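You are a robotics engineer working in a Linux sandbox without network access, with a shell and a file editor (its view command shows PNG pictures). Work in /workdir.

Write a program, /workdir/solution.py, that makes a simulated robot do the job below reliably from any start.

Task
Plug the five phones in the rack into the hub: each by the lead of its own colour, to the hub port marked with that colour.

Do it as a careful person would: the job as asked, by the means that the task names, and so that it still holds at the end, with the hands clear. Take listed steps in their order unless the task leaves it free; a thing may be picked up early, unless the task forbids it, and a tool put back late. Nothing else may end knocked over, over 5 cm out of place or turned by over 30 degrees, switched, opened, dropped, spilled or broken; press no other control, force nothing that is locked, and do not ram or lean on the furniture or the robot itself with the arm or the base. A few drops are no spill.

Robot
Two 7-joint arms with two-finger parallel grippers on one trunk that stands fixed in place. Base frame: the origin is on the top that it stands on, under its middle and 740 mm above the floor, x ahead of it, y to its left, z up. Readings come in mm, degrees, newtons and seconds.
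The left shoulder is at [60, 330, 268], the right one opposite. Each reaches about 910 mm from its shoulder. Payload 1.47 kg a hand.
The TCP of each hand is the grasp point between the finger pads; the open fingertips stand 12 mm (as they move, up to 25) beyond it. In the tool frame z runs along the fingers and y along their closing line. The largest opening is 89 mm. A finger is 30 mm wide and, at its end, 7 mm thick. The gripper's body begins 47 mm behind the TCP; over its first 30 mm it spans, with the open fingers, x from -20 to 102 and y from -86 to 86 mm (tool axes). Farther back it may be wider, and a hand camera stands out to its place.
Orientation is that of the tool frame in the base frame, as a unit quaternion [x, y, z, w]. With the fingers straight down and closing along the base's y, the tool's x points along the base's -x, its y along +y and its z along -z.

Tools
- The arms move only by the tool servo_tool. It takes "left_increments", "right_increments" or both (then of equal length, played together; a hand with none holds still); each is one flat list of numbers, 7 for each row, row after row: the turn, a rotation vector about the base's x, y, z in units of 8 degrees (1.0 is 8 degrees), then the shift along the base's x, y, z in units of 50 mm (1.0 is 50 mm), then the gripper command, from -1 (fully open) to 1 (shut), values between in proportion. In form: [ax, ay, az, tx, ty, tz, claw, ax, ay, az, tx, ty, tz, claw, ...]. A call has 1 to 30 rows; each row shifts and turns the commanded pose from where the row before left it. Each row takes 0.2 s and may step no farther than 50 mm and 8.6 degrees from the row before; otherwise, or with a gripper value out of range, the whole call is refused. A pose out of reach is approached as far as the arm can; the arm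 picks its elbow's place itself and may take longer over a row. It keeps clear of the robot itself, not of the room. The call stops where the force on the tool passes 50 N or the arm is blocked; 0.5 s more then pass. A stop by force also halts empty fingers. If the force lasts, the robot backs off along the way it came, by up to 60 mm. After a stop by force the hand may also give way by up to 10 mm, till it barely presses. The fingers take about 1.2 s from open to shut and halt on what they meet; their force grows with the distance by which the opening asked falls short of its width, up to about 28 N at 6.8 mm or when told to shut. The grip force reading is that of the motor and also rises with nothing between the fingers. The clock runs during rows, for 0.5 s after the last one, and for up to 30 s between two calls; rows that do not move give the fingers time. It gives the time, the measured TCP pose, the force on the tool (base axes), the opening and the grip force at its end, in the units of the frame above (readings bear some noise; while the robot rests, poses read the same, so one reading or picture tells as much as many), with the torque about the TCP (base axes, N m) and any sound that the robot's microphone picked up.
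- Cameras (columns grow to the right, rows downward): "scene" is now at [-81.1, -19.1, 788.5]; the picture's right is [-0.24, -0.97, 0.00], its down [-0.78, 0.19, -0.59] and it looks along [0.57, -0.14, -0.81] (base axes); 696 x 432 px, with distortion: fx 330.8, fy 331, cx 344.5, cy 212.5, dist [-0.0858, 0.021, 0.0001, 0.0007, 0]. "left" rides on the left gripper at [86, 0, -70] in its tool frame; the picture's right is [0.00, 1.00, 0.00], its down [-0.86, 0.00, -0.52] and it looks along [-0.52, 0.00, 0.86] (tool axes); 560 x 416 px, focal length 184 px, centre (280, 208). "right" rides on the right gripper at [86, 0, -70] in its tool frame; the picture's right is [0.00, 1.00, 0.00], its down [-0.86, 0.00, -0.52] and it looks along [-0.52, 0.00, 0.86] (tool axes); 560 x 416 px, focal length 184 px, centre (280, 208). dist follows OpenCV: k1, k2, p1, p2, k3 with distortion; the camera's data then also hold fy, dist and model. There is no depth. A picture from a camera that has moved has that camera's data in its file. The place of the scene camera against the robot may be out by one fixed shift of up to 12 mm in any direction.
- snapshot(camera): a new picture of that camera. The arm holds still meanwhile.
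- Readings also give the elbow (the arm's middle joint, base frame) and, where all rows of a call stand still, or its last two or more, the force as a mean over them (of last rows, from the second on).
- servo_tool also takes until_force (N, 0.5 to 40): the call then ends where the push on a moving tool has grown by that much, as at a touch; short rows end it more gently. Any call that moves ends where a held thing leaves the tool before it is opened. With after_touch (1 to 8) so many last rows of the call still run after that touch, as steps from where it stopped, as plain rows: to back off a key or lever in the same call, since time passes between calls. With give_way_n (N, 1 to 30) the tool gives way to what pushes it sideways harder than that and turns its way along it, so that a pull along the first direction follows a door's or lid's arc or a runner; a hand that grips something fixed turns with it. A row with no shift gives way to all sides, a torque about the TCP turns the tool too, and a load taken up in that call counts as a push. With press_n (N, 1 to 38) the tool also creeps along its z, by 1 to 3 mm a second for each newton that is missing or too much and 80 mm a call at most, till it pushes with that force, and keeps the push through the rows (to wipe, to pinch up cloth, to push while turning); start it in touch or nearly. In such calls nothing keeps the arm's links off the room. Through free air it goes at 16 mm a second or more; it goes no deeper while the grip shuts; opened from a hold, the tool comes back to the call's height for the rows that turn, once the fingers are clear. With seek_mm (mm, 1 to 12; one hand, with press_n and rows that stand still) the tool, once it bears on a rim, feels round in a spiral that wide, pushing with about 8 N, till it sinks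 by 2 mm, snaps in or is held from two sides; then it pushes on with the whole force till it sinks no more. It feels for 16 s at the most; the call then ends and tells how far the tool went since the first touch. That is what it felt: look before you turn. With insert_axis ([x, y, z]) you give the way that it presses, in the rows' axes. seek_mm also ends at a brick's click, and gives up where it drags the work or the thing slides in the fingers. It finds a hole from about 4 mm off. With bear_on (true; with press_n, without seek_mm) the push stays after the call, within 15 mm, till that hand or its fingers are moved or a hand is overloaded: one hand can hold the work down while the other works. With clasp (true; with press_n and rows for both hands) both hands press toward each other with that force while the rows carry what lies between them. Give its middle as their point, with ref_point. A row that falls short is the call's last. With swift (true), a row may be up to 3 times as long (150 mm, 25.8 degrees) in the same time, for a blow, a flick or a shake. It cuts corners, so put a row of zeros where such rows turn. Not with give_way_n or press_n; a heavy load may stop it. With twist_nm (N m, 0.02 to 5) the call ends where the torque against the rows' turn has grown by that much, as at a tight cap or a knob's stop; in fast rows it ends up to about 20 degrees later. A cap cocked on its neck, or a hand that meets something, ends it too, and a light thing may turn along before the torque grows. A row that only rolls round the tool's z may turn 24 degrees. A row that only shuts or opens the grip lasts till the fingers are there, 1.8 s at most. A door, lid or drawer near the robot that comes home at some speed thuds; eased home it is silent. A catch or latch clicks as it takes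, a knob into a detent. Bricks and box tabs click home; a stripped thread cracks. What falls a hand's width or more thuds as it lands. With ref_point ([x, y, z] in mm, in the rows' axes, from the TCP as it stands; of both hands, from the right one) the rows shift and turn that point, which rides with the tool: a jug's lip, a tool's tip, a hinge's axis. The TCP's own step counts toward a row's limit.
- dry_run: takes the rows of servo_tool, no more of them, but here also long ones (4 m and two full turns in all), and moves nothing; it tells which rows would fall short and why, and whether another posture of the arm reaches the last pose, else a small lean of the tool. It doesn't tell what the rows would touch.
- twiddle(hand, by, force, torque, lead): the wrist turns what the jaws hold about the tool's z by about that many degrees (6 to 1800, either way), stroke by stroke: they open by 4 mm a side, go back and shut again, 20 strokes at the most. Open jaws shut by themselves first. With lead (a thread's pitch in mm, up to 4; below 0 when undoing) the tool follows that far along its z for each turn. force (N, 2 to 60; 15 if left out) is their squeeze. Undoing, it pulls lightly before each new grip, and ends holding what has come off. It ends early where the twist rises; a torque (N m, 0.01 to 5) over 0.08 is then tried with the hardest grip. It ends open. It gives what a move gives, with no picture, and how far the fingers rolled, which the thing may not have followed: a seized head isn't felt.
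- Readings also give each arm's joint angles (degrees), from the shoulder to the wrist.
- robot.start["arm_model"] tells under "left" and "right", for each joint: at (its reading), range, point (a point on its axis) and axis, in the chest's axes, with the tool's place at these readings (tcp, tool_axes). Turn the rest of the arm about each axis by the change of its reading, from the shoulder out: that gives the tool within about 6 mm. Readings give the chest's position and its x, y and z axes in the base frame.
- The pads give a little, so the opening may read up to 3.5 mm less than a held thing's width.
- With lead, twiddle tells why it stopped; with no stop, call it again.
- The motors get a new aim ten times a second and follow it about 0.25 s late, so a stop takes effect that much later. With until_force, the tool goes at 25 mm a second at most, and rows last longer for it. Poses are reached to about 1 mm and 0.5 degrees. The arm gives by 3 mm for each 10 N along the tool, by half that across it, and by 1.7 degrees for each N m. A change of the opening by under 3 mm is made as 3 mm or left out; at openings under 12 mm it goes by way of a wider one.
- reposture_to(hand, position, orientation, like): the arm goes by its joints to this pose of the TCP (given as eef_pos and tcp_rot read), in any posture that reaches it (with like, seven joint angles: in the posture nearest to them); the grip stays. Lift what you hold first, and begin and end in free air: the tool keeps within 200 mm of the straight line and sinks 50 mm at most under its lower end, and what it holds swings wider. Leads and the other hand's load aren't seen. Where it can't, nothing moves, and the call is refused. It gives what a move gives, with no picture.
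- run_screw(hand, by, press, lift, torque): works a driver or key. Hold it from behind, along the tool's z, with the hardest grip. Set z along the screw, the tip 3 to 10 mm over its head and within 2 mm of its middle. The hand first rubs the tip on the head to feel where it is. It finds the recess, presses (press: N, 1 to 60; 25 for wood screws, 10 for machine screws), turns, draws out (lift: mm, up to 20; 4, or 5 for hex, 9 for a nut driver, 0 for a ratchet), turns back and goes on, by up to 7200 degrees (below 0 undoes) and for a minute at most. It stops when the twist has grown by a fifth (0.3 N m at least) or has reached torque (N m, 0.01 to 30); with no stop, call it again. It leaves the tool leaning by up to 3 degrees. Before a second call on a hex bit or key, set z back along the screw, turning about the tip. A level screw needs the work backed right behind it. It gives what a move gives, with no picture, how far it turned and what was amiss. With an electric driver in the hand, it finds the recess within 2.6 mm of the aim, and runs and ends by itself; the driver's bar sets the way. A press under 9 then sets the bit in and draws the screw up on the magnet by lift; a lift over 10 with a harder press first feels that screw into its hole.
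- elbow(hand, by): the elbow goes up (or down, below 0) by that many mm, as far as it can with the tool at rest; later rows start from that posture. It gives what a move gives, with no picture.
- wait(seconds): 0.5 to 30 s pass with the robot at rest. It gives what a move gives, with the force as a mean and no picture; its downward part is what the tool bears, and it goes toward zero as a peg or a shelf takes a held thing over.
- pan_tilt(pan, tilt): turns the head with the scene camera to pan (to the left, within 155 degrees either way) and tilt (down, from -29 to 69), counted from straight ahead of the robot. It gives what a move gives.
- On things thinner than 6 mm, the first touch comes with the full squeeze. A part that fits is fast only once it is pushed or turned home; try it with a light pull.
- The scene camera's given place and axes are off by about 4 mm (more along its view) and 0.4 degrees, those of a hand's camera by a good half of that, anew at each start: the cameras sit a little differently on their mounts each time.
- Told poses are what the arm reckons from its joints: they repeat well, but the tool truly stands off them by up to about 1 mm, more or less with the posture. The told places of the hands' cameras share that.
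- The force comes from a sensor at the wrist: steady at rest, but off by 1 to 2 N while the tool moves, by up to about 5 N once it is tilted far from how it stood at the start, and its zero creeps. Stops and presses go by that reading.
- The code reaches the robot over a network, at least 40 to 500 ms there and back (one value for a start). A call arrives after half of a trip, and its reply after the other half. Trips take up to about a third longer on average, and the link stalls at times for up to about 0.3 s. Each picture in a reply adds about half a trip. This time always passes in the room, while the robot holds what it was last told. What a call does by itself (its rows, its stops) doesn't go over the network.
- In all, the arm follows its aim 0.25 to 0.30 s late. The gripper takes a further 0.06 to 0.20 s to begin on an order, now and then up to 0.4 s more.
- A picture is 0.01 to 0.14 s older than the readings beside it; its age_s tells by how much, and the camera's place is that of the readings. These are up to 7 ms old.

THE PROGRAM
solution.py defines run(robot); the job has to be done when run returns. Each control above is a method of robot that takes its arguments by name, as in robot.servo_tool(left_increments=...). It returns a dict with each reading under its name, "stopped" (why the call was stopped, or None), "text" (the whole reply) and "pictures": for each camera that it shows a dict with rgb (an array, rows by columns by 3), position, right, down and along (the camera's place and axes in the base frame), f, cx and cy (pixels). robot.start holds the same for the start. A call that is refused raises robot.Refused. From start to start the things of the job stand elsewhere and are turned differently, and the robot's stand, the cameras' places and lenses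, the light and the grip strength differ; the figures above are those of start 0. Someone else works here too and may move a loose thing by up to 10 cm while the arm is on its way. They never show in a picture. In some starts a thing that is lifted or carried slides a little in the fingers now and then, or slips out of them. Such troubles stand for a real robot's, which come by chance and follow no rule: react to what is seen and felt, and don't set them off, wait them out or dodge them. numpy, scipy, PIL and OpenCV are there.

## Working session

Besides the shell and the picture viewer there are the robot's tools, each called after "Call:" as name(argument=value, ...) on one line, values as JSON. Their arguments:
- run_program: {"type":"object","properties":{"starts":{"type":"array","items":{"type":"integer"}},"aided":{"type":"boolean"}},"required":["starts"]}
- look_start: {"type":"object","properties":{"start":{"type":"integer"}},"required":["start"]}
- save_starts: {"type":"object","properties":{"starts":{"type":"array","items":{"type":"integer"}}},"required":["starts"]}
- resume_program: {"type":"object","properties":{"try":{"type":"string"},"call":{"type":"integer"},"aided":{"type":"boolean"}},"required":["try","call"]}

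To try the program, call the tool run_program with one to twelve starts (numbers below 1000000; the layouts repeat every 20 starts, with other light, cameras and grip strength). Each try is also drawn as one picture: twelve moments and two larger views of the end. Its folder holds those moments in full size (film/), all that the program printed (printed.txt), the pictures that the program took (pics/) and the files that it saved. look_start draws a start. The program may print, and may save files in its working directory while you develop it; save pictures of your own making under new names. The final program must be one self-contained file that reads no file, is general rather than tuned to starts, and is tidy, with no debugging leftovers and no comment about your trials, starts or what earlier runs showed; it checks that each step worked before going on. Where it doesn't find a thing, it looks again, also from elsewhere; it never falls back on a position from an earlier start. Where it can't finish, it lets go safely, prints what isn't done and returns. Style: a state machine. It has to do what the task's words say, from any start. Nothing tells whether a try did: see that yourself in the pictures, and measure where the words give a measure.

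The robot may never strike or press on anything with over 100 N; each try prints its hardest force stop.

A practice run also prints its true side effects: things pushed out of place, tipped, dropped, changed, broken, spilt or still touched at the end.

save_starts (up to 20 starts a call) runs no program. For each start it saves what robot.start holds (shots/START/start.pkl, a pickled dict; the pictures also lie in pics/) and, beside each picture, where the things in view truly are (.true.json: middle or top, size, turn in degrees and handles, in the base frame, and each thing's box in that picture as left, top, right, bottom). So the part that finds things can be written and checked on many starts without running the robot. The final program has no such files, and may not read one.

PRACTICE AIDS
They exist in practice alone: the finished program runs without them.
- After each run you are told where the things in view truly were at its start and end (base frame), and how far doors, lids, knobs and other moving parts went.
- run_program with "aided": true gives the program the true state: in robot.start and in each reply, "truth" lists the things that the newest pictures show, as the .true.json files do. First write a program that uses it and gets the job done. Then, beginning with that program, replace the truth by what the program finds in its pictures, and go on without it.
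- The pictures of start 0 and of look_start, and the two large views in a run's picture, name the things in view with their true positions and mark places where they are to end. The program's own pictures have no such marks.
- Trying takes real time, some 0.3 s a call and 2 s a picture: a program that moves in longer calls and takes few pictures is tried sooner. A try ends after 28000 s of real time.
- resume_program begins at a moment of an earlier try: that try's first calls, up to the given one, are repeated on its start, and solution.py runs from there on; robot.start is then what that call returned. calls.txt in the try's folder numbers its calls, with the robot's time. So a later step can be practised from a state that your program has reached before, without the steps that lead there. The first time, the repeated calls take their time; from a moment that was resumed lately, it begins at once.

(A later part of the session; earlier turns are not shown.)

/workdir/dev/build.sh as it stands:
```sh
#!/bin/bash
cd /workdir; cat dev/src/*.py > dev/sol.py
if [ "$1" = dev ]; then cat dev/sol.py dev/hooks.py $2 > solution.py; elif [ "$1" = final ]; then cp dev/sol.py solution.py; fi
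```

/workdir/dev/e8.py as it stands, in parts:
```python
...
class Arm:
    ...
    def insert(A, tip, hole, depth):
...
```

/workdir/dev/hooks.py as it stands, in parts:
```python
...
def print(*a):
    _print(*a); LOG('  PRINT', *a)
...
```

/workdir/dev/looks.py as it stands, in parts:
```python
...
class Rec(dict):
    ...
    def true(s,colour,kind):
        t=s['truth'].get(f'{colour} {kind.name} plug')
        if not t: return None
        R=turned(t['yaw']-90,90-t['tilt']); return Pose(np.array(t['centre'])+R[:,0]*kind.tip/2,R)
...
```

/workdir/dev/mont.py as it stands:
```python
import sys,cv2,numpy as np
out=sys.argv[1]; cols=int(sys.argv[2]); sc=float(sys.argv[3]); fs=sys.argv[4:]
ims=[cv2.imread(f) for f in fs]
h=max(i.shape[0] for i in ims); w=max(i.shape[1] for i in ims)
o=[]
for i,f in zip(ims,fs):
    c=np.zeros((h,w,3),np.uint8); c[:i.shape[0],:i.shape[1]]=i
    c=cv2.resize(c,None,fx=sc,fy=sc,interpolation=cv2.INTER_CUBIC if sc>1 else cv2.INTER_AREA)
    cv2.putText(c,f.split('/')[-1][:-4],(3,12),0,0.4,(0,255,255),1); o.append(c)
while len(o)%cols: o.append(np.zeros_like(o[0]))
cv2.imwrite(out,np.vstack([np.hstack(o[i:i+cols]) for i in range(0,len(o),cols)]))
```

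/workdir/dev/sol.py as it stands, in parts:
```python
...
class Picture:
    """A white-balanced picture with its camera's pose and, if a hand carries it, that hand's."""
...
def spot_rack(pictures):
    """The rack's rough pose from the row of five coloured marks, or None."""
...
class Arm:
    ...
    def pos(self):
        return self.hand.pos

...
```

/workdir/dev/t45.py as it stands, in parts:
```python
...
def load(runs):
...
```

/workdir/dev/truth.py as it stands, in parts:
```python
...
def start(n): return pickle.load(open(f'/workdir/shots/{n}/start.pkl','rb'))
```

Call:
save_starts(starts=[2120,2121,2122,2123,2124,2125,2126,2127,2128,2129,2130,2131,2132,2133,2134,2135,2136,2137,2138,2139])

```text
shots/2120: start.pkl, pics/000_scene.true.json, pics/000_right.true.json, pics/000_left.true.json
shots/2121: start.pkl, pics/000_scene.true.json, pics/000_right.true.json, pics/000_left.true.json
shots/2122: start.pkl, pics/000_scene.true.json, pics/000_right.true.json, pics/000_left.true.json
shots/2123: start.pkl, pics/000_scene.true.json, pics/000_right.true.json, pics/000_left.true.json
shots/2124: start.pkl, pics/000_scene.true.json, pics/000_right.true.json, pics/000_left.true.json
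shots/2125: start.pkl, pics/000_scene.true.json, pics/000_right.true.json, pics/000_left.true.json
shots/2126: start.pkl, pics/000_scene.true.json, pics/000_right.true.json, pics/000_left.true.json
shots/2127: start.pkl, pics/000_scene.true.json, pics/000_right.true.json, pics/000_left.true.json
shots/2128: start.pkl, pics/000_scene.true.json, pics/000_right.true.json, pics/000_left.true.json
shots/2129: start.pkl, pics/000_scene.true.json, pics/000_right.true.json, pics/000_left.true.json
shots/2130: start.pkl, pics/000_scene.true.json, pics/000_right.true.json, pics/000_left.true.json
shots/2131: start.pkl, pics/000_scene.true.json, pics/000_right.true.json, pics/000_left.true.json
shots/2132: start.pkl, pics/000_scene.true.json, pics/000_right.true.json, pics/000_left.true.json
shots/2133: start.pkl, pics/000_scene.true.json, pics/000_right.true.json, pics/000_left.true.json
shots/2134: start.pkl, pics/000_scene.true.json, pics/000_right.true.json, pics/000_left.true.json
shots/2135: start.pkl, pics/000_scene.true.json, pics/000_right.true.json, pics/000_left.true.json
shots/2136: start.pkl, pics/000_scene.true.json, pics/000_right.true.json, pics/000_left.true.json
shots/2137: start.pkl, pics/000_scene.true.json, pics/000_right.true.json, pics/000_left.true.json
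shots/2138: start.pkl, pics/000_scene.true.json, pics/000_right.true.json, pics/000_left.true.json
shots/2139: start.pkl, pics/000_scene.true.json, pics/000_right.true.json, pics/000_left.true.json
```

Call:
save_starts(starts=[2140,2141,2142,2143,2144,2145,2146,2147,2148,2149,2150,2151,2152,2153,2154,2155,2156,2157,2158,2159])

```text
shots/2140: start.pkl, pics/000_scene.true.json, pics/000_right.true.json, pics/000_left.true.json
shots/2141: start.pkl, pics/000_scene.true.json, pics/000_right.true.json, pics/000_left.true.json
shots/2142: start.pkl, pics/000_scene.true.json, pics/000_right.true.json, pics/000_left.true.json
shots/2143: start.pkl, pics/000_scene.true.json, pics/000_right.true.json, pics/000_left.true.json
shots/2144: start.pkl, pics/000_scene.true.json, pics/000_right.true.json, pics/000_left.true.json
shots/2145: start.pkl, pics/000_scene.true.json, pics/000_right.true.json, pics/000_left.true.json
shots/2146: start.pkl, pics/000_scene.true.json, pics/000_right.true.json, pics/000_left.true.json
shots/2147: start.pkl, pics/000_scene.true.json, pics/000_right.true.json, pics/000_left.true.json
shots/2148: start.pkl, pics/000_scene.true.json, pics/000_right.true.json, pics/000_left.true.json
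shots/2149: start.pkl, pics/000_scene.true.json, pics/000_right.true.json, pics/000_left.true.json
shots/2150: start.pkl, pics/000_scene.true.json, pics/000_right.true.json, pics/000_left.true.json
shots/2151: start.pkl, pics/000_scene.true.json, pics/000_right.true.json, pics/000_left.true.json
shots/2152: start.pkl, pics/000_scene.true.json, pics/000_right.true.json, pics/000_left.true.json
shots/2153: start.pkl, pics/000_scene.true.json, pics/000_right.true.json, pics/000_left.true.json
shots/2154: start.pkl, pics/000_scene.true.json, pics/000_right.true.json, pics/000_left.true.json
shots/2155: start.pkl, pics/000_scene.true.json, pics/000_right.true.json, pics/000_left.true.json
shots/2156: start.pkl, pics/000_scene.true.json, pics/000_right.true.json, pics/000_left.true.json
shots/2157: start.pkl, pics/000_scene.true.json, pics/000_right.true.json, pics/000_left.true.json
shots/2158: start.pkl, pics/000_scene.true.json, pics/000_right.true.json, pics/000_left.true.json
shots/2159: start.pkl, pics/000_scene.true.json, pics/000_right.true.json, pics/000_left.true.json
```

```bash
cd /workdir; python dev/t50.py
```

```text
left 428
  cast         [0.   0.01 0.02 0.04 0.06 0.1  0.16 0.23 0.86]
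  r            [0.56 0.92 0.97 1.   1.02 1.04 1.07 1.1  1.14]
  g            [0.97 0.99 0.99 1.   1.01 1.01 1.02 1.03 1.03]
  b            [0.86 0.9  0.92 0.95 0.97 0.99 1.03 1.06 1.42]
  light80      [130.   137.85 145.45 161.33 173.   186.67 203.65 219.49 253.33]
  black        [ 6.    6.42  8.78 12.   14.33 16.67 20.55 22.   23.  ]
  clipped      [0.   0.   0.   0.   0.   0.   0.05 0.1  0.36]
  noise        [0.64 0.67 0.7  0.85 1.16 1.58 2.13 2.22 2.24]
  chromanoise  [0.5  0.52 0.53 0.6  0.77 1.03 1.36 1.43 1.44]
  sharp        [1.46 1.5  1.55 1.73 1.83 1.95 2.13 2.22 2.34]
right 428
  cast         [0.   0.01 0.02 0.04 0.07 0.1  0.16 0.19 0.23]
  r            [0.93 0.95 0.97 1.   1.03 1.05 1.08 1.09 1.1 ]
  g            [0.98 0.98 0.99 1.   1.01 1.01 1.02 1.03 1.03]
  b            [0.88 0.9  0.92 0.95 0.97 0.99 1.02 1.04 1.06]
  light80      [120.   137.18 148.12 161.92 172.83 188.   216.88 233.15 254.67]
  black        [ 3.67  5.    6.33  9.   11.33 13.67 18.88 22.4  23.33]
  clipped      [0.   0.   0.   0.   0.   0.   0.08 0.15 0.51]
  noise        [0.64 0.67 0.71 0.86 1.11 1.54 2.04 2.18 2.22]
  chromanoise  [0.51 0.51 0.53 0.61 0.74 0.99 1.31 1.4  1.43]
  sharp        [1.49 1.5  1.55 1.71 1.82 1.95 2.11 2.18 2.23]
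scene 428
  cast         [0.   0.01 0.02 0.04 0.06 0.1  0.16 0.22 0.25]
  r            [0.87 0.94 0.97 1.   1.02 1.05 1.08 1.11 1.12]
  g            [0.93 0.99 0.99 1.   1.01 1.01 1.02 1.03 1.03]
  b            [0.87 0.89 0.92 0.95 0.97 0.99 1.03 1.05 1.09]
  light80      [107.67 142.56 158.45 171.33 179.33 191.75 211.67 230.04 237.  ]
  black        [ 3.67  4.09  5.12  8.33 12.67 17.42 23.33 25.58 31.  ]
  clipped      [0.   0.   0.   0.   0.01 0.02 0.07 0.14 0.18]
  noise        [0.69 0.72 0.76 0.91 1.11 1.6  2.1  2.23 2.26]
  chromanoise  [0.51 0.52 0.53 0.6  0.72 1.01 1.34 1.42 1.44]
  sharp        [1.51 1.55 1.59 1.64 1.7  1.78 1.88 1.91 1.96]
cast [('t301l', 0.86), ('2095l', 0.28), ('1100l', 0.26), ('1061l', 0.25), ('2029l', 0.24), ('1027l', 0.23), ('1039r', 0.23), ('1185r', 0.21), ('1072r', 0.21), ('2157l', 0.21), ('1073r', 0.2), ('2053r', 0.2), ('2102l', 0.19), ('1039l', 0.19)]
light80 [('1135r', 120.0), ('t133r', 124.33), ('1189l', 130.0), ('2039r', 131.0), ('2009r', 133.33), ('t214l', 133.67), ('2005l', 134.0), ('t139l', 135.33), ('1045r', 137.0), ('rt67l', 137.67), ('1159r', 137.67), ('1148l', 138.33), ('1142l', 138.67), ('1129l', 139.0)]
light80 [('2056r', 254.67), ('1190r', 254.0), ('1152l', 253.33), ('1115r', 247.67), ('1120r', 242.67), ('1038r', 233.33), ('1134r', 232.67), ('1155r', 229.67), ('2056l', 229.33), ('1016r', 227.67), ('2145r', 225.67), ('1100r', 225.0), ('2145l', 224.0), ('1117r', 223.67)]
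clipped [('2056r', 0.51), ('t301l', 0.36), ('1152l', 0.28), ('1190r', 0.27), ('1120r', 0.23), ('1115r', 0.21), ('2056l', 0.16), ('1038r', 0.15), ('1117r', 0.15), ('1194r', 0.14), ('1155r', 0.13), ('rt64r', 0.13), ('1134r', 0.12), ('1100r', 0.12)]
noise [('t135l', 2.24), ('2075l', 2.24), ('2147l', 2.23), ('2078l', 2.23), ('1009l', 2.22), ('t138l', 2.22), ('2023r', 2.22), ('1002l', 2.22), ('1083l', 2.21), ('1000l', 2.2), ('1182r', 2.2), ('2030l', 2.2), ('2127l', 2.2), ('1175l', 2.2)]
chromanoise [('t135l', 1.44), ('2075l', 1.44), ('1009l', 1.44), ('2147l', 1.43), ('2023r', 1.43), ('2078l', 1.43), ('1182r', 1.42), ('1002l', 1.42), ('rt62r', 1.42), ('t138l', 1.41), ('2127l', 1.41), ('2010l', 1.41), ('1068r', 1.4), ('1083l', 1.4)]
sharp [('1092l', 1.46), ('11l', 1.48), ('2066l', 1.48), ('1106r', 1.49), ('2093r', 1.49), ('1142r', 1.49), ('2002r', 1.49), ('1004l', 1.49), ('t214r', 1.5), ('14l', 1.5), ('2032r', 1.5), ('1139r', 1.5), ('1087l', 1.5), ('2003r', 1.5)]
```

```bash
cd /workdir; diff dev/final_a.py dev/sol.py; cmp solution.py dev/final_a.py && echo solution_is_a; cat shots/2056/pics/000_right.true.json | head -c 600; cat > dev/t57.py <<'E'
import os; os.environ['OMP_NUM_THREADS']='1'; os.environ['OPENBLAS_NUM_THREADS']='1'
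import sys,pickle,json,glob; sys.path.insert(0,'dev')
from sol import *
cv2.setNumThreads(1)
out=[]
for s in sys.argv[1:]:
    st=pickle.load(open(f'shots/{s}/start.pkl','rb'))
    T={}
    for f in glob.glob(f'shots/{s}/pics/*.true.json'):
        j=json.load(open(f)); j=j if isinstance(j,list) else next(v for v in j.values() if isinstance(v,list))
        T.update({t['name']:t for t in j})
    r=spot_rack([Picture(d) for d in st['pictures'].values()])
    e=None if r is None or 'flashing hub' not in T else np.linalg.norm(r.pos[:2]-T['flashing hub']['centre'][:2])
    out.append(e)
    if e is None or e>22: print(s,e,flush=True)
print(len(out),np.percentile([e for e in out if e is not None],[50,90,100]))
E
python dev/t57.py $(seq 2000 2049) 2056 1152 1190 & python dev/t57.py $(seq 2090 2139) 1100 1061 1135; wait
```

```text
137a138,140
> SRGB_OFFSET = 14.0
> 
> 
142a146,158
> def balanced(rgb):
>     """The picture at a standard brightness and without its colour cast, most of it being grey or white.
> 
>     A channel that has run into its limit counts as its pixel's strongest, so that glare shows no colour.
>     """
>     clipped, rgb = np.asarray(rgb) >= 245, np.asarray(rgb, np.float32) + SRGB_OFFSET
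>     sound = rgb[~clipped.any(2)]
>     light = sound.mean(1, keepdims=True)
>     rgb /= np.median((sound / light)[light[:, 0] >= np.median(light)], axis=0)
>     rgb = np.where(clipped, rgb.max(2, keepdims=True), rgb)
>     return rgb * np.float32((200.0 + SRGB_OFFSET) / np.percentile(rgb.mean(2), 77)) - SRGB_OFFSET
> 
> 
149,154c165
<         rgb = np.asarray(data["rgb"], np.float32)
<         light = rgb.mean(2)
<         plain = (np.ptp(rgb, axis=2) < 0.3 * light) & (rgb.max(2) < 250)
<         bright = plain & (light >= np.percentile(light[plain], 55))
<         self.rgb = rgb * (200.0 / np.median(rgb[bright], axis=0)).astype(np.float32)
<         red, green, blue = self.rgb.transpose(2, 0, 1)
---
>         red, green, blue = balanced(data["rgb"]).transpose(2, 0, 1)
156c167
<         self.shape = light.shape
---
>         self.shape = red.shape
solution_is_a
{"time_s": 0.0, "things": [{"name": "green lead", "centre": [445.0, -368.0, 7.0], "corners": [[566.0, -365.0, 9.0], [566.0, -365.0, 9.0], [324.0, -371.0, 9.0], [324.0, -371.0, 9.0]], "top_z": 9.0, "box": [304, 134, 316, 222]}, {"name": "green flat plug", "centre": [302.0, -371.0, 9.0], "size": [16.0, 8.0, 33.0], "yaw": 91.0, "tilt": 90, "foot_top_z": [5.0, 14.0], "box": [310, 113, 318, 134]}, {"name": "green small plug", "centre": [586.0, -365.0, 9.0], "size": [12.0, 8.0, 28.0], "yaw": -89.0, "tilt": 90, "foot_top_z": [5.0, 13.0], "box": [305, 222, 309, 232]}, {"name": "red lead", "centre": [42090 None
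2002 None
2093 None
2004 None
2096 None
2099 None
2010 None
2101 None
2102 None
2016 None
2019 None
2110 None
2022 None
2113 None
2119 None
2030 None
2122 None
2033 None
2124 None
2039 None
2042 None
2133 None
2044 None
2136 None
2049 None
2139 None
2056 None
53 [ 2.60156656  5.38460941 11.40815682]
53 [2.80521809 4.78016285 6.46219777]
```

```bash
cd /workdir; sed 's/^from sol import \*/from final_a import */' dev/t57.py > dev/t57a.py; python dev/t57a.py $(seq 2000 2049) 2056 | tr '\n' ' ' & python dev/t57a.py $(seq 2090 2139) | tr '\n' ' '; wait; echo; python dev/mont.py tmp/m.png 3 0.8 shots/2056/pics/000_{left,right,scene}.png shots/2049/pics/000_{left,right,scene}.png; bash dev/build.sh dev
```

```text
2090 None 2093 None 2096 None 2099 None 2101 None 2102 None 2110 None 2113 None 2119 None 2122 None 2124 None 2133 None 2136 None 2139 None 50 [2.63483792 4.67497625 6.31476254] 2002 None 2004 None 2010 None 2016 None 2019 None 2022 None 2030 None 2033 None 2039 None 2042 None 2044 None 2049 None 2056 None 51 [ 2.51285372  5.10704293 11.40815682] 
```

View /workdir/tmp/m.png

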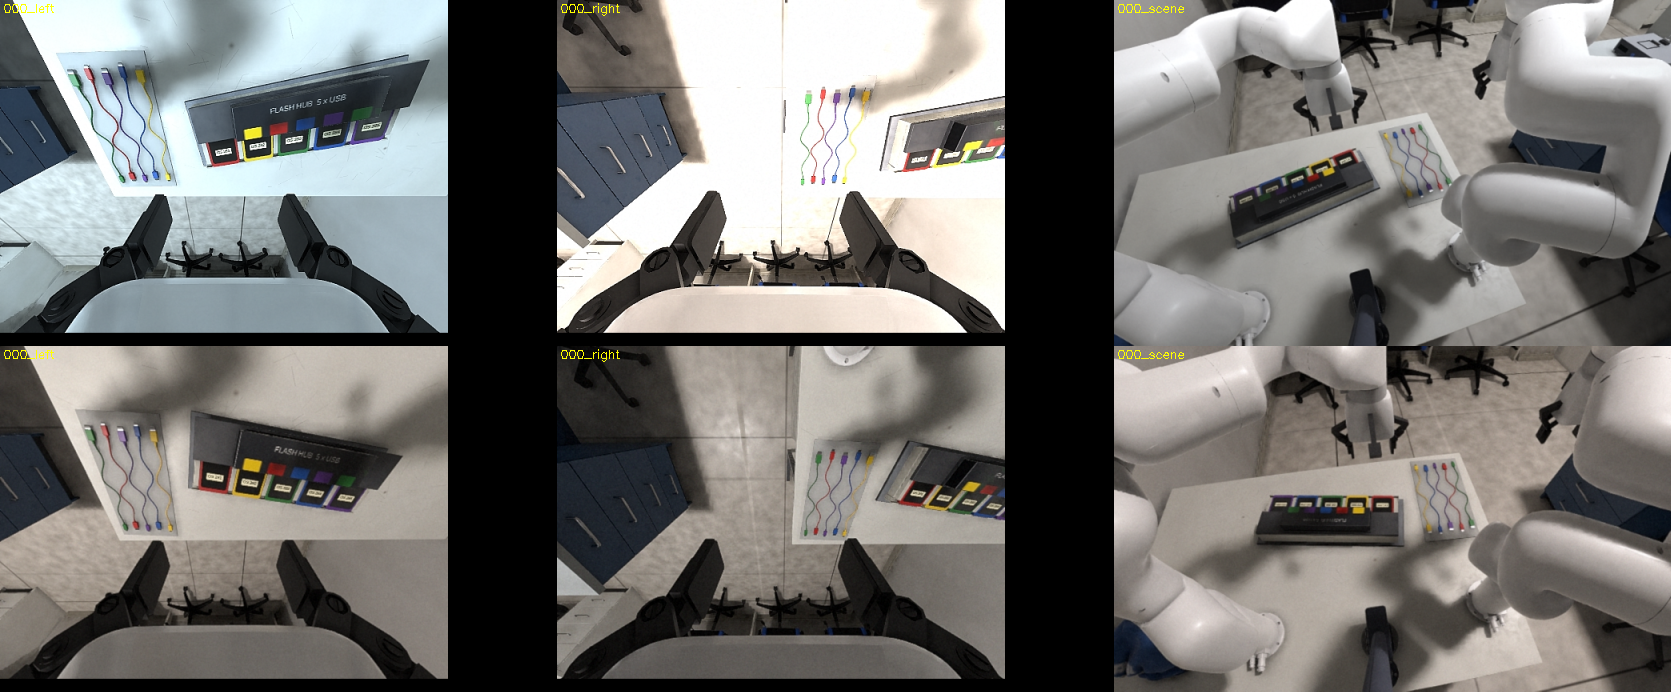

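```bash
cd /workdir; python - <<'E'
import sys,pickle,json,glob; sys.path.insert(0,'dev')
from sol import *
np.set_printoptions(precision=0,suppress=True)
for s in (2002,2004,2010,2016,2019,2033,2049,2056,2101):
    st=pickle.load(open(f'shots/{s}/start.pkl','rb')); T={}
    for f in glob.glob(f'shots/{s}/pics/*.true.json'): T.update({t['name']:t for t in json.load(open(f))['things']})
    r=spot_rack([Picture(d) for d in st['pictures'].values()])
    print(s,None if r is None else (r.pos,round(r.yaw)),[(n,T[n].get('centre'),T[n].get('yaw')) for n in T if 'hub' in n or 'rack' in n])
E
```

```text
2002 (array([339., 127.,   0.]), -6) []
2004 (array([379., 131.,   0.]), 15) []
2010 (array([347., 133.,   0.]), 3) []
2016 (array([358., 126.,   0.]), 12) []
2019 (array([307., 101.,   0.]), -3) []
2033 (array([363., 122.,   0.]), 3) []
2049 (array([372., 118.,   0.]), -9) []
2056 (array([359., 122.,   0.]), 12) []
2101 (array([366., 122.,   0.]), -12) []
```

Call:
run_program(starts=[301,2056,1190,1152,1115,1120,1100,2095,1039,1135,1185,2039])

```text
start 301: the program ran to its end; ended at 737 s after 493 calls; force stops 0; side effects: none; picture: runs/058_start301/film.png
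truly, at the start (base frame, mm): green lead middle [473.0, -380.0, 7.0]; green flat plug middle [329.0, -384.0, 9.0], turned 92.0 degrees; green small plug middle [614.0, -376.0, 9.0], turned -88.0 degrees; red lead middle [460.0, -342.0, 7.0]; red flat plug middle [603.0, -338.0, 9.0], turned -88.0 degrees; red small plug middle [319.0, -346.0, 9.0], turned 92.0 degrees; purple lead middle [470.0, -304.0, 7.0]; purple flat plug middle [326.0, -308.0, 9.0], turned 92.0 degrees; purple small plug middle [611.0, -300.0, 9.0], turned -88.0 degrees; blue lead middle [456.0, -266.0, 7.0]; blue flat plug middle [599.0, -262.0, 9.0], turned -88.0 degrees; blue small plug middle [314.0, -270.0, 9.0], turned 92.0 degrees; yellow lead middle [465.0, -228.0, 7.0]; yellow flat plug middle [321.0, -232.0, 9.0], turned 92.0 degrees; yellow small plug middle [606.0, -224.0, 9.0], turned -88.0 degrees; flashing hub middle [364.0, 122.0, 86.0], turned 80.0 degrees
truly, at the end (base frame, mm): green lead middle [517.0, 168.0, 44.0]; green flat plug middle [423.0, 217.0, 88.0], turned 80.0 degrees; green small plug middle [484.0, 100.0, 49.0], turned 82.0 degrees; red lead middle [486.0, 2.0, 56.0]; red flat plug middle [395.0, 63.0, 88.0], turned 80.0 degrees; red small plug middle [452.0, -74.0, 49.0], turned 80.0 degrees; purple lead middle [521.0, 190.0, 56.0]; purple flat plug middle [413.0, 165.0, 88.0], turned 79.0 degrees; purple small plug middle [515.0, 273.0, 49.0], turned 80.0 degrees; blue lead middle [513.0, 114.0, 51.0]; blue flat plug middle [404.0, 114.0, 88.0], turned 78.0 degrees; blue small plug middle [500.0, 186.0, 49.0], turned 78.0 degrees; yellow lead middle [490.0, 28.0, 43.0]; yellow flat plug middle [385.0, 12.0, 88.0], turned 81.0 degrees; yellow small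 plug middle [468.0, 13.0, 49.0], turned 80.0 degrees; cased phone middle [433.0, 288.0, 49.0], turned 80.0 degrees
All five phones are plugged into the hub.
real 2413 cpu 32 sim 737 calls 493 probes 10

start 2056: the program ran to its end; ended at 714 s after 482 calls; force stops 0; side effects: none; picture: runs/058_start2056/film.png
truly, at the start (base frame, mm): green lead middle [445.0, -368.0, 7.0]; green flat plug middle [302.0, -371.0, 9.0], turned 91.0 degrees; green small plug middle [586.0, -365.0, 9.0], turned -89.0 degrees; red lead middle [432.0, -330.0, 7.0]; red flat plug middle [576.0, -327.0, 9.0], turned -89.0 degrees; red small plug middle [291.0, -333.0, 9.0], turned 91.0 degrees; purple lead middle [442.0, -292.0, 7.0]; purple flat plug middle [299.0, -295.0, 9.0], turned 91.0 degrees; purple small plug middle [584.0, -289.0, 9.0], turned -89.0 degrees; blue lead middle [429.0, -254.0, 7.0]; blue flat plug middle [572.0, -251.0, 9.0], turned -89.0 degrees; blue small plug middle [287.0, -258.0, 9.0], turned 91.0 degrees; yellow lead middle [438.0, -216.0, 7.0]; yellow flat plug middle [294.0, -219.0, 9.0], turned 91.0 degrees; yellow small plug middle [579.0, -213.0, 9.0], turned -89.0 degrees; cased phone middle [430.0, -40.0, 49.0], turned 101.0 degrees
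truly, at the end (base frame, mm): green lead middle [486.0, 223.0, 44.0]; green flat plug middle [380.0, 235.0, 88.0], turned 102.0 degrees; green small plug middle [479.0, 148.0, 49.0], turned 102.0 degrees; red lead middle [516.0, 57.0, 55.0]; red flat plug middle [409.0, 82.0, 88.0], turned 102.0 degrees; red small plug middle [512.0, -26.0, 49.0], turned 100.0 degrees; purple lead middle [482.0, 245.0, 56.0]; purple flat plug middle [390.0, 184.0, 88.0], turned 100.0 degrees; purple small plug middle [447.0, 321.0, 49.0], turned 101.0 degrees; blue lead middle [498.0, 171.0, 46.0]; blue flat plug middle [399.0, 133.0, 88.0], turned 99.0 degrees; blue small plug middle [463.0, 234.0, 49.0], turned 100.0 degrees; yellow lead middle [510.0, 83.0, 44.0]; yellow flat plug middle [418.0, 31.0, 88.0], turned 102.0 degrees; yellow small plug middle [495.0, 61.0, 49.0], turned 100.0 degrees; cased phone middle [364.0, 306.0, 49.0], turned 101.0 degrees
All five phones are plugged into the hub.
real 2366 cpu 30 sim 713 calls 482 probes 10

start 1190: the program ran to its end; ended at 793 s after 480 calls; force stops 0; side effects: none; picture: runs/058_start1190/film.png
truly, at the start (base frame, mm): green lead middle [513.0, -352.0, 7.0]; green flat plug middle [370.0, -354.0, 9.0], turned 91.0 degrees; green small plug middle [655.0, -349.0, 9.0], turned -89.0 degrees; red lead middle [501.0, -314.0, 7.0]; red flat plug middle [644.0, -311.0, 9.0], turned -89.0 degrees; red small plug middle [359.0, -316.0, 9.0], turned 91.0 degrees; purple lead middle [511.0, -276.0, 7.0]; purple flat plug middle [368.0, -278.0, 9.0], turned 91.0 degrees; purple small plug middle [652.0, -273.0, 9.0], turned -89.0 degrees; blue lead middle [498.0, -238.0, 7.0]; blue flat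 plug middle [641.0, -235.0, 9.0], turned -89.0 degrees; blue small plug middle [356.0, -240.0, 9.0], turned 91.0 degrees; yellow lead middle [507.0, -200.0, 7.0]; yellow flat plug middle [363.0, -202.0, 9.0], turned 91.0 degrees; yellow small plug middle [648.0, -197.0, 9.0], turned -89.0 degrees; flashing hub middle [343.0, 134.0, 86.0], turned 94.0 degrees
truly, at the end (base frame, mm): green lead middle [481.0, 216.0, 44.0]; green flat plug middle [377.0, 241.0, 88.0], turned 95.0 degrees; green small plug middle [465.0, 143.0, 49.0], turned 96.0 degrees; red lead middle [492.0, 49.0, 56.0]; red flat plug middle [388.0, 85.0, 88.0], turned 94.0 degrees; red small plug middle [477.0, -33.0, 49.0], turned 94.0 degrees; purple lead middle [479.0, 239.0, 56.0]; purple flat plug middle [381.0, 188.0, 88.0], turned 93.0 degrees; purple small plug middle [453.0, 318.0, 49.0], turned 94.0 degrees; blue lead middle [487.0, 162.0, 46.0]; blue flat plug middle [384.0, 136.0, 88.0], turned 93.0 degrees; blue small plug middle [459.0, 230.0, 49.0], turned 91.0 degrees; yellow lead middle [489.0, 74.0, 44.0]; yellow flat plug middle [391.0, 33.0, 88.0], turned 95.0 degrees; yellow small plug middle [471.0, 54.0, 49.0], turned 94.0 degrees; cased phone middle [369.0, 312.0, 49.0], turned 94.0 degrees
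All five phones are plugged into the hub.
real 2488 cpu 33 sim 793 calls 480 probes 10

start 1152: the program ran to its end; ended at 784 s after 480 calls; force stops 0; side effects: none; picture: runs/058_start1152/film.png
truly, at the start (base frame, mm): green lead middle [436.0, -375.0, 7.0]; green flat plug middle [293.0, -375.0, 9.0], turned 90.0 degrees; green small plug middle [577.0, -375.0, 9.0], turned -90.0 degrees; red lead middle [424.0, -337.0, 7.0]; red flat plug middle [568.0, -337.0, 9.0], turned -90.0 degrees; red small plug middle [283.0, -336.0, 9.0], turned 90.0 degrees; purple lead middle [435.0, -299.0, 7.0]; purple flat plug middle [292.0, -299.0, 9.0], turned 90.0 degrees; purple small plug middle [577.0, -299.0, 9.0], turned -90.0 degrees; blue lead middle [423.0, -261.0, 7.0]; blue flat plug middle [566.0, -261.0, 9.0], turned -90.0 degrees; blue small plug middle [281.0, -260.0, 9.0], turned 90.0 degrees; yellow lead middle [433.0, -223.0, 7.0]; yellow flat plug middle [289.0, -222.0, 9.0], turned 90.0 degrees; yellow small plug middle [574.0, -223.0, 9.0], turned -90.0 degrees; flashing hub middle [374.0, 87.0, 86.0], turned 94.0 degrees
truly, at the end (base frame, mm): green lead middle [512.0, 168.0, 44.0]; green flat plug middle [409.0, 193.0, 88.0], turned 95.0 degrees; green small plug middle [496.0, 95.0, 49.0], turned 94.0 degrees; red lead middle [522.0, 1.0, 56.0]; red flat plug middle [419.0, 37.0, 88.0], turned 94.0 degrees; red small plug middle [508.0, -81.0, 49.0], turned 94.0 degrees; purple lead middle [511.0, 191.0, 56.0]; purple flat plug middle [412.0, 141.0, 88.0], turned 93.0 degrees; purple small plug middle [485.0, 271.0, 49.0], turned 94.0 degrees; blue lead middle [518.0, 115.0, 45.0]; blue flat plug middle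 [415.0, 89.0, 88.0], turned 92.0 degrees; blue small plug middle [491.0, 183.0, 49.0], turned 93.0 degrees; yellow lead middle [520.0, 26.0, 43.0]; yellow flat plug middle [422.0, -14.0, 88.0], turned 94.0 degrees; yellow small plug middle [502.0, 7.0, 49.0], turned 93.0 degrees; cased phone middle [401.0, 265.0, 49.0], turned 94.0 degrees
All five phones are plugged into the hub.
real 2444 cpu 32 sim 784 calls 480 probes 10

start 1115: the program ran to its end; ended at 798 s after 479 calls; force stops 0; side effects: none; picture: runs/058_start1115/film.png
truly, at the start (base frame, mm): green lead middle [513.0, -430.0, 7.0]; green flat plug middle [370.0, -427.0, 9.0], turned 89.0 degrees; green small plug middle [655.0, -432.0, 9.0], turned -91.0 degrees; red lead middle [502.0, -392.0, 7.0]; red flat plug middle [645.0, -394.0, 9.0], turned -91.0 degrees; red small plug middle [361.0, -389.0, 9.0], turned 89.0 degrees; purple lead middle [514.0, -354.0, 7.0]; purple flat plug middle [370.0, -351.0, 9.0], turned 89.0 degrees; purple small plug middle [655.0, -356.0, 9.0], turned -91.0 degrees; blue lead middle [501.0, -315.0, 7.0]; blue flat plug middle [645.0, -318.0, 9.0], turned -91.0 degrees; blue small plug middle [360.0, -313.0, 9.0], turned 89.0 degrees; yellow lead middle [512.0, -278.0, 7.0]; yellow flat plug middle [368.0, -275.0, 9.0], turned 89.0 degrees; yellow small plug middle [653.0, -280.0, 9.0], turned -91.0 degrees; flashing hub middle [359.0, 36.0, 86.0], turned 91.0 degrees
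truly, at the end (base frame, mm): green lead middle [501.0, 110.0, 44.0]; green flat plug middle [398.0, 140.0, 88.0], turned 92.0 degrees; green small plug middle [481.0, 38.0, 49.0], turned 92.0 degrees; red lead middle [503.0, -57.0, 56.0]; red flat plug middle [401.0, -16.0, 88.0], turned 92.0 degrees; red small plug middle [485.0, -139.0, 49.0], turned 91.0 degrees; purple lead middle [500.0, 133.0, 56.0]; purple flat plug middle [399.0, 88.0, 88.0], turned 91.0 degrees; purple small plug middle [478.0, 214.0, 49.0], turned 91.0 degrees; blue lead middle [507.0, 58.0, 51.0]; blue flat plug middle [400.0, 36.0, 88.0], turned 89.0 degrees; blue small plug middle [480.0, 126.0, 49.0], turned 91.0 degrees; yellow lead middle [502.0, -31.0, 44.0]; yellow flat plug middle [402.0, -68.0, 88.0], turned 92.0 degrees; yellow small plug middle [483.0, -50.0, 49.0], turned 91.0 degrees; blue staff t-shirt middle [127.0, 552.0, 44.0], its own corners (two of the hem, then the upper outer ends) [[135.0, 458.0, 3.0], [108.0, 562.0, 2.0], [256.0, 471.0, 12.0], [68.0, 483.0, 1.0]], the middle of its top edge [159.0, 662.0, 4.0], 12% lying open
All five phones are plugged into the hub.
real 2524 cpu 33 sim 797 calls 479 probes 10

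start 1120: the program ran to its end; ended at 691 s after 470 calls; force stops 0; side effects: none; picture: runs/058_start1120/film.png
truly, at the start (base frame, mm): green lead middle [516.0, -419.0, 7.0]; green flat plug middle [374.0, -432.0, 9.0], turned 96.0 degrees; green small plug middle [657.0, -405.0, 9.0], turned -85.0 degrees; red lead middle [501.0, -382.0, 7.0]; red flat plug middle [644.0, -368.0, 9.0], turned -85.0 degrees; red small plug middle [360.0, -395.0, 9.0], turned 95.0 degrees; purple lead middle [508.0, -343.0, 7.0]; purple flat plug middle [365.0, -357.0, 9.0], turned 96.0 degrees; purple small plug middle [649.0, -329.0, 9.0], turned -85.0 degrees; blue lead middle [492.0, -306.0, 7.0]; blue flat plug middle [635.0, -293.0, 9.0], turned -85.0 degrees; blue small plug middle [351.0, -320.0, 9.0], turned 95.0 degrees; yellow lead middle [498.0, -268.0, 7.0]; yellow flat plug middle [355.0, -281.0, 9.0], turned 96.0 degrees; yellow small plug middle [639.0, -254.0, 9.0], turned -85.0 degrees; flashing hub middle [334.0, 61.0, 86.0], turned 95.0 degrees
truly, at the end (base frame, mm): green lead middle [471.0, 144.0, 44.0]; green flat plug middle [366.0, 168.0, 88.0], turned 96.0 degrees; green small plug middle [456.0, 71.0, 49.0], turned 96.0 degrees; red lead middle [484.0, -23.0, 56.0]; red flat plug middle [379.0, 12.0, 88.0], turned 95.0 degrees; red small plug middle [471.0, -105.0, 49.0], turned 95.0 degrees; purple lead middle [469.0, 167.0, 55.0]; purple flat plug middle [371.0, 115.0, 88.0], turned 93.0 degrees; purple small plug middle [441.0, 246.0, 49.0], turned 95.0 degrees; blue lead middle [478.0, 91.0, 45.0]; blue flat plug middle [376.0, 63.0, 88.0], turned 92.0 degrees; blue small plug middle [449.0, 158.0,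 49.0], turned 94.0 degrees; yellow lead middle [481.0, 2.0, 45.0]; yellow flat plug middle [384.0, -40.0, 88.0], turned 95.0 degrees; yellow small plug middle [464.0, -18.0, 49.0], turned 95.0 degrees; blue staff t-shirt middle [127.0, 552.0, 44.0], its own corners (two of the hem, then the upper outer ends) [[135.0, 458.0, 3.0], [108.0, 562.0, 2.0], [256.0, 471.0, 12.0], [68.0, 483.0, 1.0]], the middle of its top edge [159.0, 662.0, 4.0], 12% lying open
All five phones are plugged into the hub.
real 2289 cpu 32 sim 690 calls 470 probes 10

start 1100: the program ran to its end; ended at 697 s after 490 calls; force stops 0; side effects: none; picture: runs/058_start1100/film.png
truly, at the start (base frame, mm): green lead middle [516.0, -419.0, 7.0]; green flat plug middle [374.0, -432.0, 9.0], turned 96.0 degrees; green small plug middle [657.0, -405.0, 9.0], turned -85.0 degrees; red lead middle [501.0, -382.0, 7.0]; red flat plug middle [644.0, -368.0, 9.0], turned -85.0 degrees; red small plug middle [360.0, -395.0, 9.0], turned 95.0 degrees; purple lead middle [508.0, -343.0, 7.0]; purple flat plug middle [365.0, -357.0, 9.0], turned 96.0 degrees; purple small plug middle [649.0, -329.0, 9.0], turned -85.0 degrees; blue lead middle [492.0, -306.0, 7.0]; blue flat plug middle [635.0, -293.0, 9.0], turned -85.0 degrees; blue small plug middle [351.0, -320.0, 9.0], turned 95.0 degrees; yellow lead middle [498.0, -268.0, 7.0]; yellow flat plug middle [355.0, -281.0, 9.0], turned 96.0 degrees; yellow small plug middle [639.0, -254.0, 9.0], turned -85.0 degrees; flashing hub middle [334.0, 61.0, 86.0], turned 95.0 degrees
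truly, at the end (base frame, mm): green lead middle [471.0, 144.0, 44.0]; green flat plug middle [366.0, 168.0, 88.0], turned 96.0 degrees; green small plug middle [456.0, 71.0, 49.0], turned 96.0 degrees; red lead middle [483.0, -22.0, 56.0]; red flat plug middle [379.0, 12.0, 88.0], turned 95.0 degrees; red small plug middle [471.0, -104.0, 49.0], turned 95.0 degrees; purple lead middle [469.0, 167.0, 56.0]; purple flat plug middle [371.0, 115.0, 88.0], turned 94.0 degrees; purple small plug middle [441.0, 246.0, 49.0], turned 95.0 degrees; blue lead middle [477.0, 91.0, 46.0]; blue flat plug middle [375.0, 64.0, 88.0], turned 94.0 degrees; blue small plug middle [449.0, 158.0, 49.0], turned 94.0 degrees; yellow lead middle [481.0, 3.0, 44.0]; yellow flat plug middle [384.0, -40.0, 88.0], turned 96.0 degrees; yellow small plug middle [464.0, -17.0, 49.0], turned 95.0 degrees; blue staff t-shirt middle [127.0, 552.0, 44.0], its own corners (two of the hem, then the upper outer ends) [[135.0, 458.0, 3.0], [108.0, 562.0, 2.0], [256.0, 471.0, 12.0], [68.0, 483.0, 1.0]], the middle of its top edge [159.0, 662.0, 4.0], 12% lying open
All five phones are plugged into the hub.
real 2324 cpu 31 sim 696 calls 490 probes 10

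start 2095: the program ran to its end; ended at 716 s after 493 calls; force stops 0; side effects: none; picture: runs/058_start2095/film.png
truly, at the start (base frame, mm): green lead middle [513.0, -430.0, 7.0]; green flat plug middle [370.0, -427.0, 9.0], turned 89.0 degrees; green small plug middle [655.0, -432.0, 9.0], turned -91.0 degrees; red lead middle [502.0, -392.0, 7.0]; red flat plug middle [645.0, -394.0, 9.0], turned -91.0 degrees; red small plug middle [361.0, -389.0, 9.0], turned 89.0 degrees; purple lead middle [514.0, -354.0, 7.0]; purple flat plug middle [370.0, -351.0, 9.0], turned 89.0 degrees; purple small plug middle [655.0, -356.0, 9.0], turned -91.0 degrees; blue lead middle [501.0, -315.0, 7.0]; blue flat plug middle [645.0, -318.0, 9.0], turned -91.0 degrees; blue small plug middle [360.0, -313.0, 9.0], turned 89.0 degrees; yellow lead middle [512.0, -278.0, 7.0]; yellow flat plug middle [368.0, -275.0, 9.0], turned 89.0 degrees; yellow small plug middle [653.0, -280.0, 9.0], turned -91.0 degrees; flashing hub middle [359.0, 36.0, 86.0], turned 91.0 degrees
truly, at the end (base frame, mm): green lead middle [501.0, 114.0, 51.0]; green flat plug middle [399.0, 140.0, 88.0], turned 92.0 degrees; green small plug middle [482.0, 38.0, 49.0], turned 92.0 degrees; red lead middle [503.0, -57.0, 56.0]; red flat plug middle [401.0, -16.0, 88.0], turned 92.0 degrees; red small plug middle [485.0, -139.0, 49.0], turned 91.0 degrees; purple lead middle [500.0, 133.0, 56.0]; purple flat plug middle [399.0, 88.0, 88.0], turned 91.0 degrees; purple small plug middle [478.0, 214.0, 49.0], turned 91.0 degrees; blue lead middle [505.0, 57.0, 47.0]; blue flat plug middle [400.0, 36.0, 88.0], turned 90.0 degrees; blue small plug middle [480.0, 126.0,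 49.0], turned 91.0 degrees; yellow lead middle [502.0, -31.0, 45.0]; yellow flat plug middle [402.0, -68.0, 88.0], turned 92.0 degrees; yellow small plug middle [483.0, -50.0, 49.0], turned 91.0 degrees; blue staff t-shirt middle [127.0, 552.0, 44.0], its own corners (two of the hem, then the upper outer ends) [[135.0, 458.0, 3.0], [108.0, 562.0, 2.0], [256.0, 471.0, 12.0], [68.0, 483.0, 1.0]], the middle of its top edge [159.0, 662.0, 4.0], 12% lying open
All five phones are plugged into the hub.
real 2369 cpu 32 sim 716 calls 493 probes 10

start 1039: the program ran to its end; ended at 739 s after 483 calls; force stops 0; side effects: none; picture: runs/058_start1039/film.png
truly, at the start (base frame, mm): green lead middle [449.0, -366.0, 7.0]; green flat plug middle [306.0, -378.0, 9.0], turned 95.0 degrees; green small plug middle [590.0, -354.0, 9.0], turned -85.0 degrees; red lead middle [434.0, -329.0, 7.0]; red flat plug middle [577.0, -317.0, 9.0], turned -85.0 degrees; red small plug middle [293.0, -341.0, 9.0], turned 95.0 degrees; purple lead middle [442.0, -290.0, 7.0]; purple flat plug middle [299.0, -302.0, 9.0], turned 95.0 degrees; purple small plug middle [583.0, -278.0, 9.0], turned -85.0 degrees; blue lead middle [426.0, -253.0, 7.0]; blue flat plug middle [569.0, -241.0, 9.0], turned -85.0 degrees; blue small plug middle [285.0, -265.0, 9.0], turned 95.0 degrees; yellow lead middle [433.0, -215.0, 7.0]; yellow flat plug middle [290.0, -227.0, 9.0], turned 95.0 degrees; yellow small plug middle [573.0, -203.0, 9.0], turned -85.0 degrees; cased phone middle [340.0, -74.0, 49.0], turned 88.0 degrees
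truly, at the end (base frame, mm): green lead middle [450.0, 172.0, 44.0]; green flat plug middle [349.0, 206.0, 88.0], turned 89.0 degrees; green small plug middle [427.0, 100.0, 49.0], turned 90.0 degrees; red lead middle [444.0, 5.0, 56.0]; red flat plug middle [345.0, 50.0, 88.0], turned 89.0 degrees; red small plug middle [422.0, -76.0, 49.0], turned 89.0 degrees; purple lead middle [451.0, 194.0, 56.0]; purple flat plug middle [348.0, 153.0, 88.0], turned 87.0 degrees; purple small plug middle [432.0, 275.0, 49.0], turned 89.0 degrees; blue lead middle [454.0, 118.0, 51.0]; blue flat plug middle [346.0, 101.0, 88.0], turned 87.0 degrees; blue small plug middle [430.0, 187.0, 49.0], turned 88.0 degrees; yellow lead middle [443.0, 34.0, 51.0]; yellow flat plug middle [343.0, -2.0, 88.0], turned 90.0 degrees; yellow small plug middle [425.0, 11.0, 49.0], turned 88.0 degrees; cased phone middle [348.0, 278.0, 49.0], turned 88.0 degrees
All five phones are plugged into the hub.
real 2454 cpu 33 sim 738 calls 483 probes 10

start 1135: the program ran to its end; ended at 697 s after 481 calls; force stops 0; side effects: none; picture: runs/058_start1135/film.png
truly, at the start (base frame, mm): green lead middle [513.0, -430.0, 7.0]; green flat plug middle [370.0, -427.0, 9.0], turned 89.0 degrees; green small plug middle [655.0, -432.0, 9.0], turned -91.0 degrees; red lead middle [502.0, -391.0, 7.0]; red flat plug middle [646.0, -394.0, 9.0], turned -91.0 degrees; red small plug middle [361.0, -389.0, 9.0], turned 89.0 degrees; purple lead middle [514.0, -354.0, 7.0]; purple flat plug middle [370.0, -351.0, 9.0], turned 89.0 degrees; purple small plug middle [655.0, -356.0, 9.0], turned -91.0 degrees; blue lead middle [502.0, -315.0, 7.0]; blue flat plug middle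 [645.0, -318.0, 9.0], turned -91.0 degrees; blue small plug middle [360.0, -313.0, 9.0], turned 89.0 degrees; yellow lead middle [512.0, -278.0, 7.0]; yellow flat plug middle [369.0, -275.0, 9.0], turned 89.0 degrees; yellow small plug middle [653.0, -280.0, 9.0], turned -91.0 degrees; flashing hub middle [359.0, 36.0, 86.0], turned 91.0 degrees
truly, at the end (base frame, mm): green lead middle [502.0, 114.0, 44.0]; green flat plug middle [399.0, 140.0, 88.0], turned 92.0 degrees; green small plug middle [483.0, 40.0, 49.0], turned 99.0 degrees; red lead middle [503.0, -57.0, 56.0]; red flat plug middle [401.0, -16.0, 88.0], turned 92.0 degrees; red small plug middle [485.0, -138.0, 49.0], turned 91.0 degrees; purple lead middle [500.0, 134.0, 56.0]; purple flat plug middle [399.0, 88.0, 88.0], turned 90.0 degrees; purple small plug middle [478.0, 215.0, 49.0], turned 91.0 degrees; blue lead middle [504.0, 59.0, 46.0]; blue flat plug middle [400.0, 36.0, 88.0], turned 90.0 degrees; blue small plug middle [480.0, 126.0, 49.0], turned 91.0 degrees; yellow lead middle [502.0, -31.0, 45.0]; yellow flat plug middle [402.0, -67.0, 88.0], turned 92.0 degrees; yellow small plug middle [483.0, -50.0, 49.0], turned 91.0 degrees; blue staff t-shirt middle [127.0, 552.0, 44.0], its own corners (two of the hem, then the upper outer ends) [[135.0, 458.0, 3.0], [108.0, 562.0, 2.0], [256.0, 471.0, 12.0], [68.0, 483.0, 1.0]], the middle of its top edge [159.0, 662.0, 4.0], 12% lying open
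All five phones are plugged into the hub.
real 2312 cpu 33 sim 697 calls 481 probes 10

start 1185: the program ran to its end; ended at 867 s after 484 calls; force stops 0; side effects: none; picture: runs/058_start1185/film.png
truly, at the start (base frame, mm): green lead middle [501.0, -424.0, 7.0]; green flat plug middle [357.0, -421.0, 9.0], turned 89.0 degrees; green small plug middle [642.0, -428.0, 9.0], turned -91.0 degrees; red lead middle [490.0, -386.0, 7.0]; red flat plug middle [633.0, -389.0, 9.0], turned -91.0 degrees; red small plug middle [349.0, -382.0, 9.0], turned 89.0 degrees; purple lead middle [502.0, -348.0, 7.0]; purple flat plug middle [358.0, -345.0, 9.0], turned 89.0 degrees; purple small plug middle [643.0, -352.0, 9.0], turned -91.0 degrees; blue lead middle [490.0, -310.0, 7.0]; blue flat plug middle [633.0, -313.0, 9.0], turned -91.0 degrees; blue small plug middle [348.0, -306.0, 9.0], turned 89.0 degrees; yellow lead middle [501.0, -272.0, 7.0]; yellow flat plug middle [357.0, -269.0, 9.0], turned 89.0 degrees; yellow small plug middle [642.0, -276.0, 9.0], turned -91.0 degrees; flashing hub middle [401.0, 82.0, 86.0], turned 80.0 degrees
truly, at the end (base frame, mm): green lead middle [555.0, 129.0, 44.0]; green flat plug middle [460.0, 178.0, 88.0], turned 82.0 degrees; green small plug middle [521.0, 61.0, 49.0], turned 82.0 degrees; red lead middle [525.0, -37.0, 56.0]; red flat plug middle [434.0, 24.0, 88.0], turned 80.0 degrees; red small plug middle [490.0, -112.0, 49.0], turned 80.0 degrees; purple lead middle [559.0, 151.0, 55.0]; purple flat plug middle [450.0, 126.0, 88.0], turned 79.0 degrees; purple small plug middle [552.0, 235.0, 49.0], turned 80.0 degrees; blue lead middle [548.0, 76.0, 46.0]; blue flat plug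 middle [441.0, 75.0, 88.0], turned 79.0 degrees; blue small plug middle [537.0, 148.0, 49.0], turned 79.0 degrees; yellow lead middle [529.0, -11.0, 44.0]; yellow flat plug middle [424.0, -27.0, 88.0], turned 83.0 degrees; yellow small plug middle [506.0, -26.0, 49.0], turned 80.0 degrees; blue staff t-shirt middle [127.0, 552.0, 44.0], its own corners (two of the hem, then the upper outer ends) [[135.0, 458.0, 3.0], [108.0, 562.0, 2.0], [256.0, 471.0, 12.0], [68.0, 483.0, 1.0]], the middle of its top edge [159.0, 662.0, 4.0], 12% lying open
All five phones are plugged into the hub.
real 2622 cpu 34 sim 867 calls 484 probes 10

start 2039: the program ran to its end; ended at 847 s after 483 calls; force stops 0; side effects: none; picture: runs/058_start2039/film.png
truly, at the start (base frame, mm): green lead middle [449.0, -366.0, 7.0]; green flat plug middle [306.0, -378.0, 9.0], turned 95.0 degrees; green small plug middle [590.0, -354.0, 9.0], turned -85.0 degrees; red lead middle [434.0, -329.0, 7.0]; red flat plug middle [577.0, -317.0, 9.0], turned -85.0 degrees; red small plug middle [293.0, -341.0, 9.0], turned 95.0 degrees; purple lead middle [442.0, -290.0, 7.0]; purple flat plug middle [299.0, -302.0, 9.0], turned 95.0 degrees; purple small plug middle [583.0, -278.0, 9.0], turned -85.0 degrees; blue lead middle [426.0, -253.0, 7.0]; blue flat plug middle [569.0, -241.0, 9.0], turned -85.0 degrees; blue small plug middle [285.0, -265.0, 9.0], turned 95.0 degrees; yellow lead middle [433.0, -215.0, 7.0]; yellow flat plug middle [290.0, -227.0, 9.0], turned 95.0 degrees; yellow small plug middle [573.0, -203.0, 9.0], turned -85.0 degrees; cased phone middle [340.0, -74.0, 49.0], turned 88.0 degrees
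truly, at the end (base frame, mm): green lead middle [449.0, 172.0, 44.0]; green flat plug middle [349.0, 206.0, 88.0], turned 89.0 degrees; green small plug middle [427.0, 99.0, 49.0], turned 91.0 degrees; red lead middle [444.0, 3.0, 56.0]; red flat plug middle [344.0, 49.0, 88.0], turned 88.0 degrees; red small plug middle [422.0, -77.0, 49.0], turned 89.0 degrees; purple lead middle [450.0, 194.0, 56.0]; purple flat plug middle [347.0, 153.0, 88.0], turned 88.0 degrees; purple small plug middle [432.0, 275.0, 49.0], turned 89.0 degrees; blue lead middle [451.0, 118.0, 46.0]; blue flat plug middle [346.0, 101.0, 88.0], turned 87.0 degrees; blue small plug middle [430.0, 187.0, 49.0], turned 88.0 degrees; yellow lead middle [443.0, 29.0, 44.0]; yellow flat plug middle [343.0, -3.0, 88.0], turned 89.0 degrees; yellow small plug middle [424.0, 11.0, 49.0], turned 88.0 degrees; cased phone middle [348.0, 277.0, 49.0], turned 88.0 degrees
All five phones are plugged into the hub.
real 2604 cpu 33 sim 847 calls 482 probes 10
```

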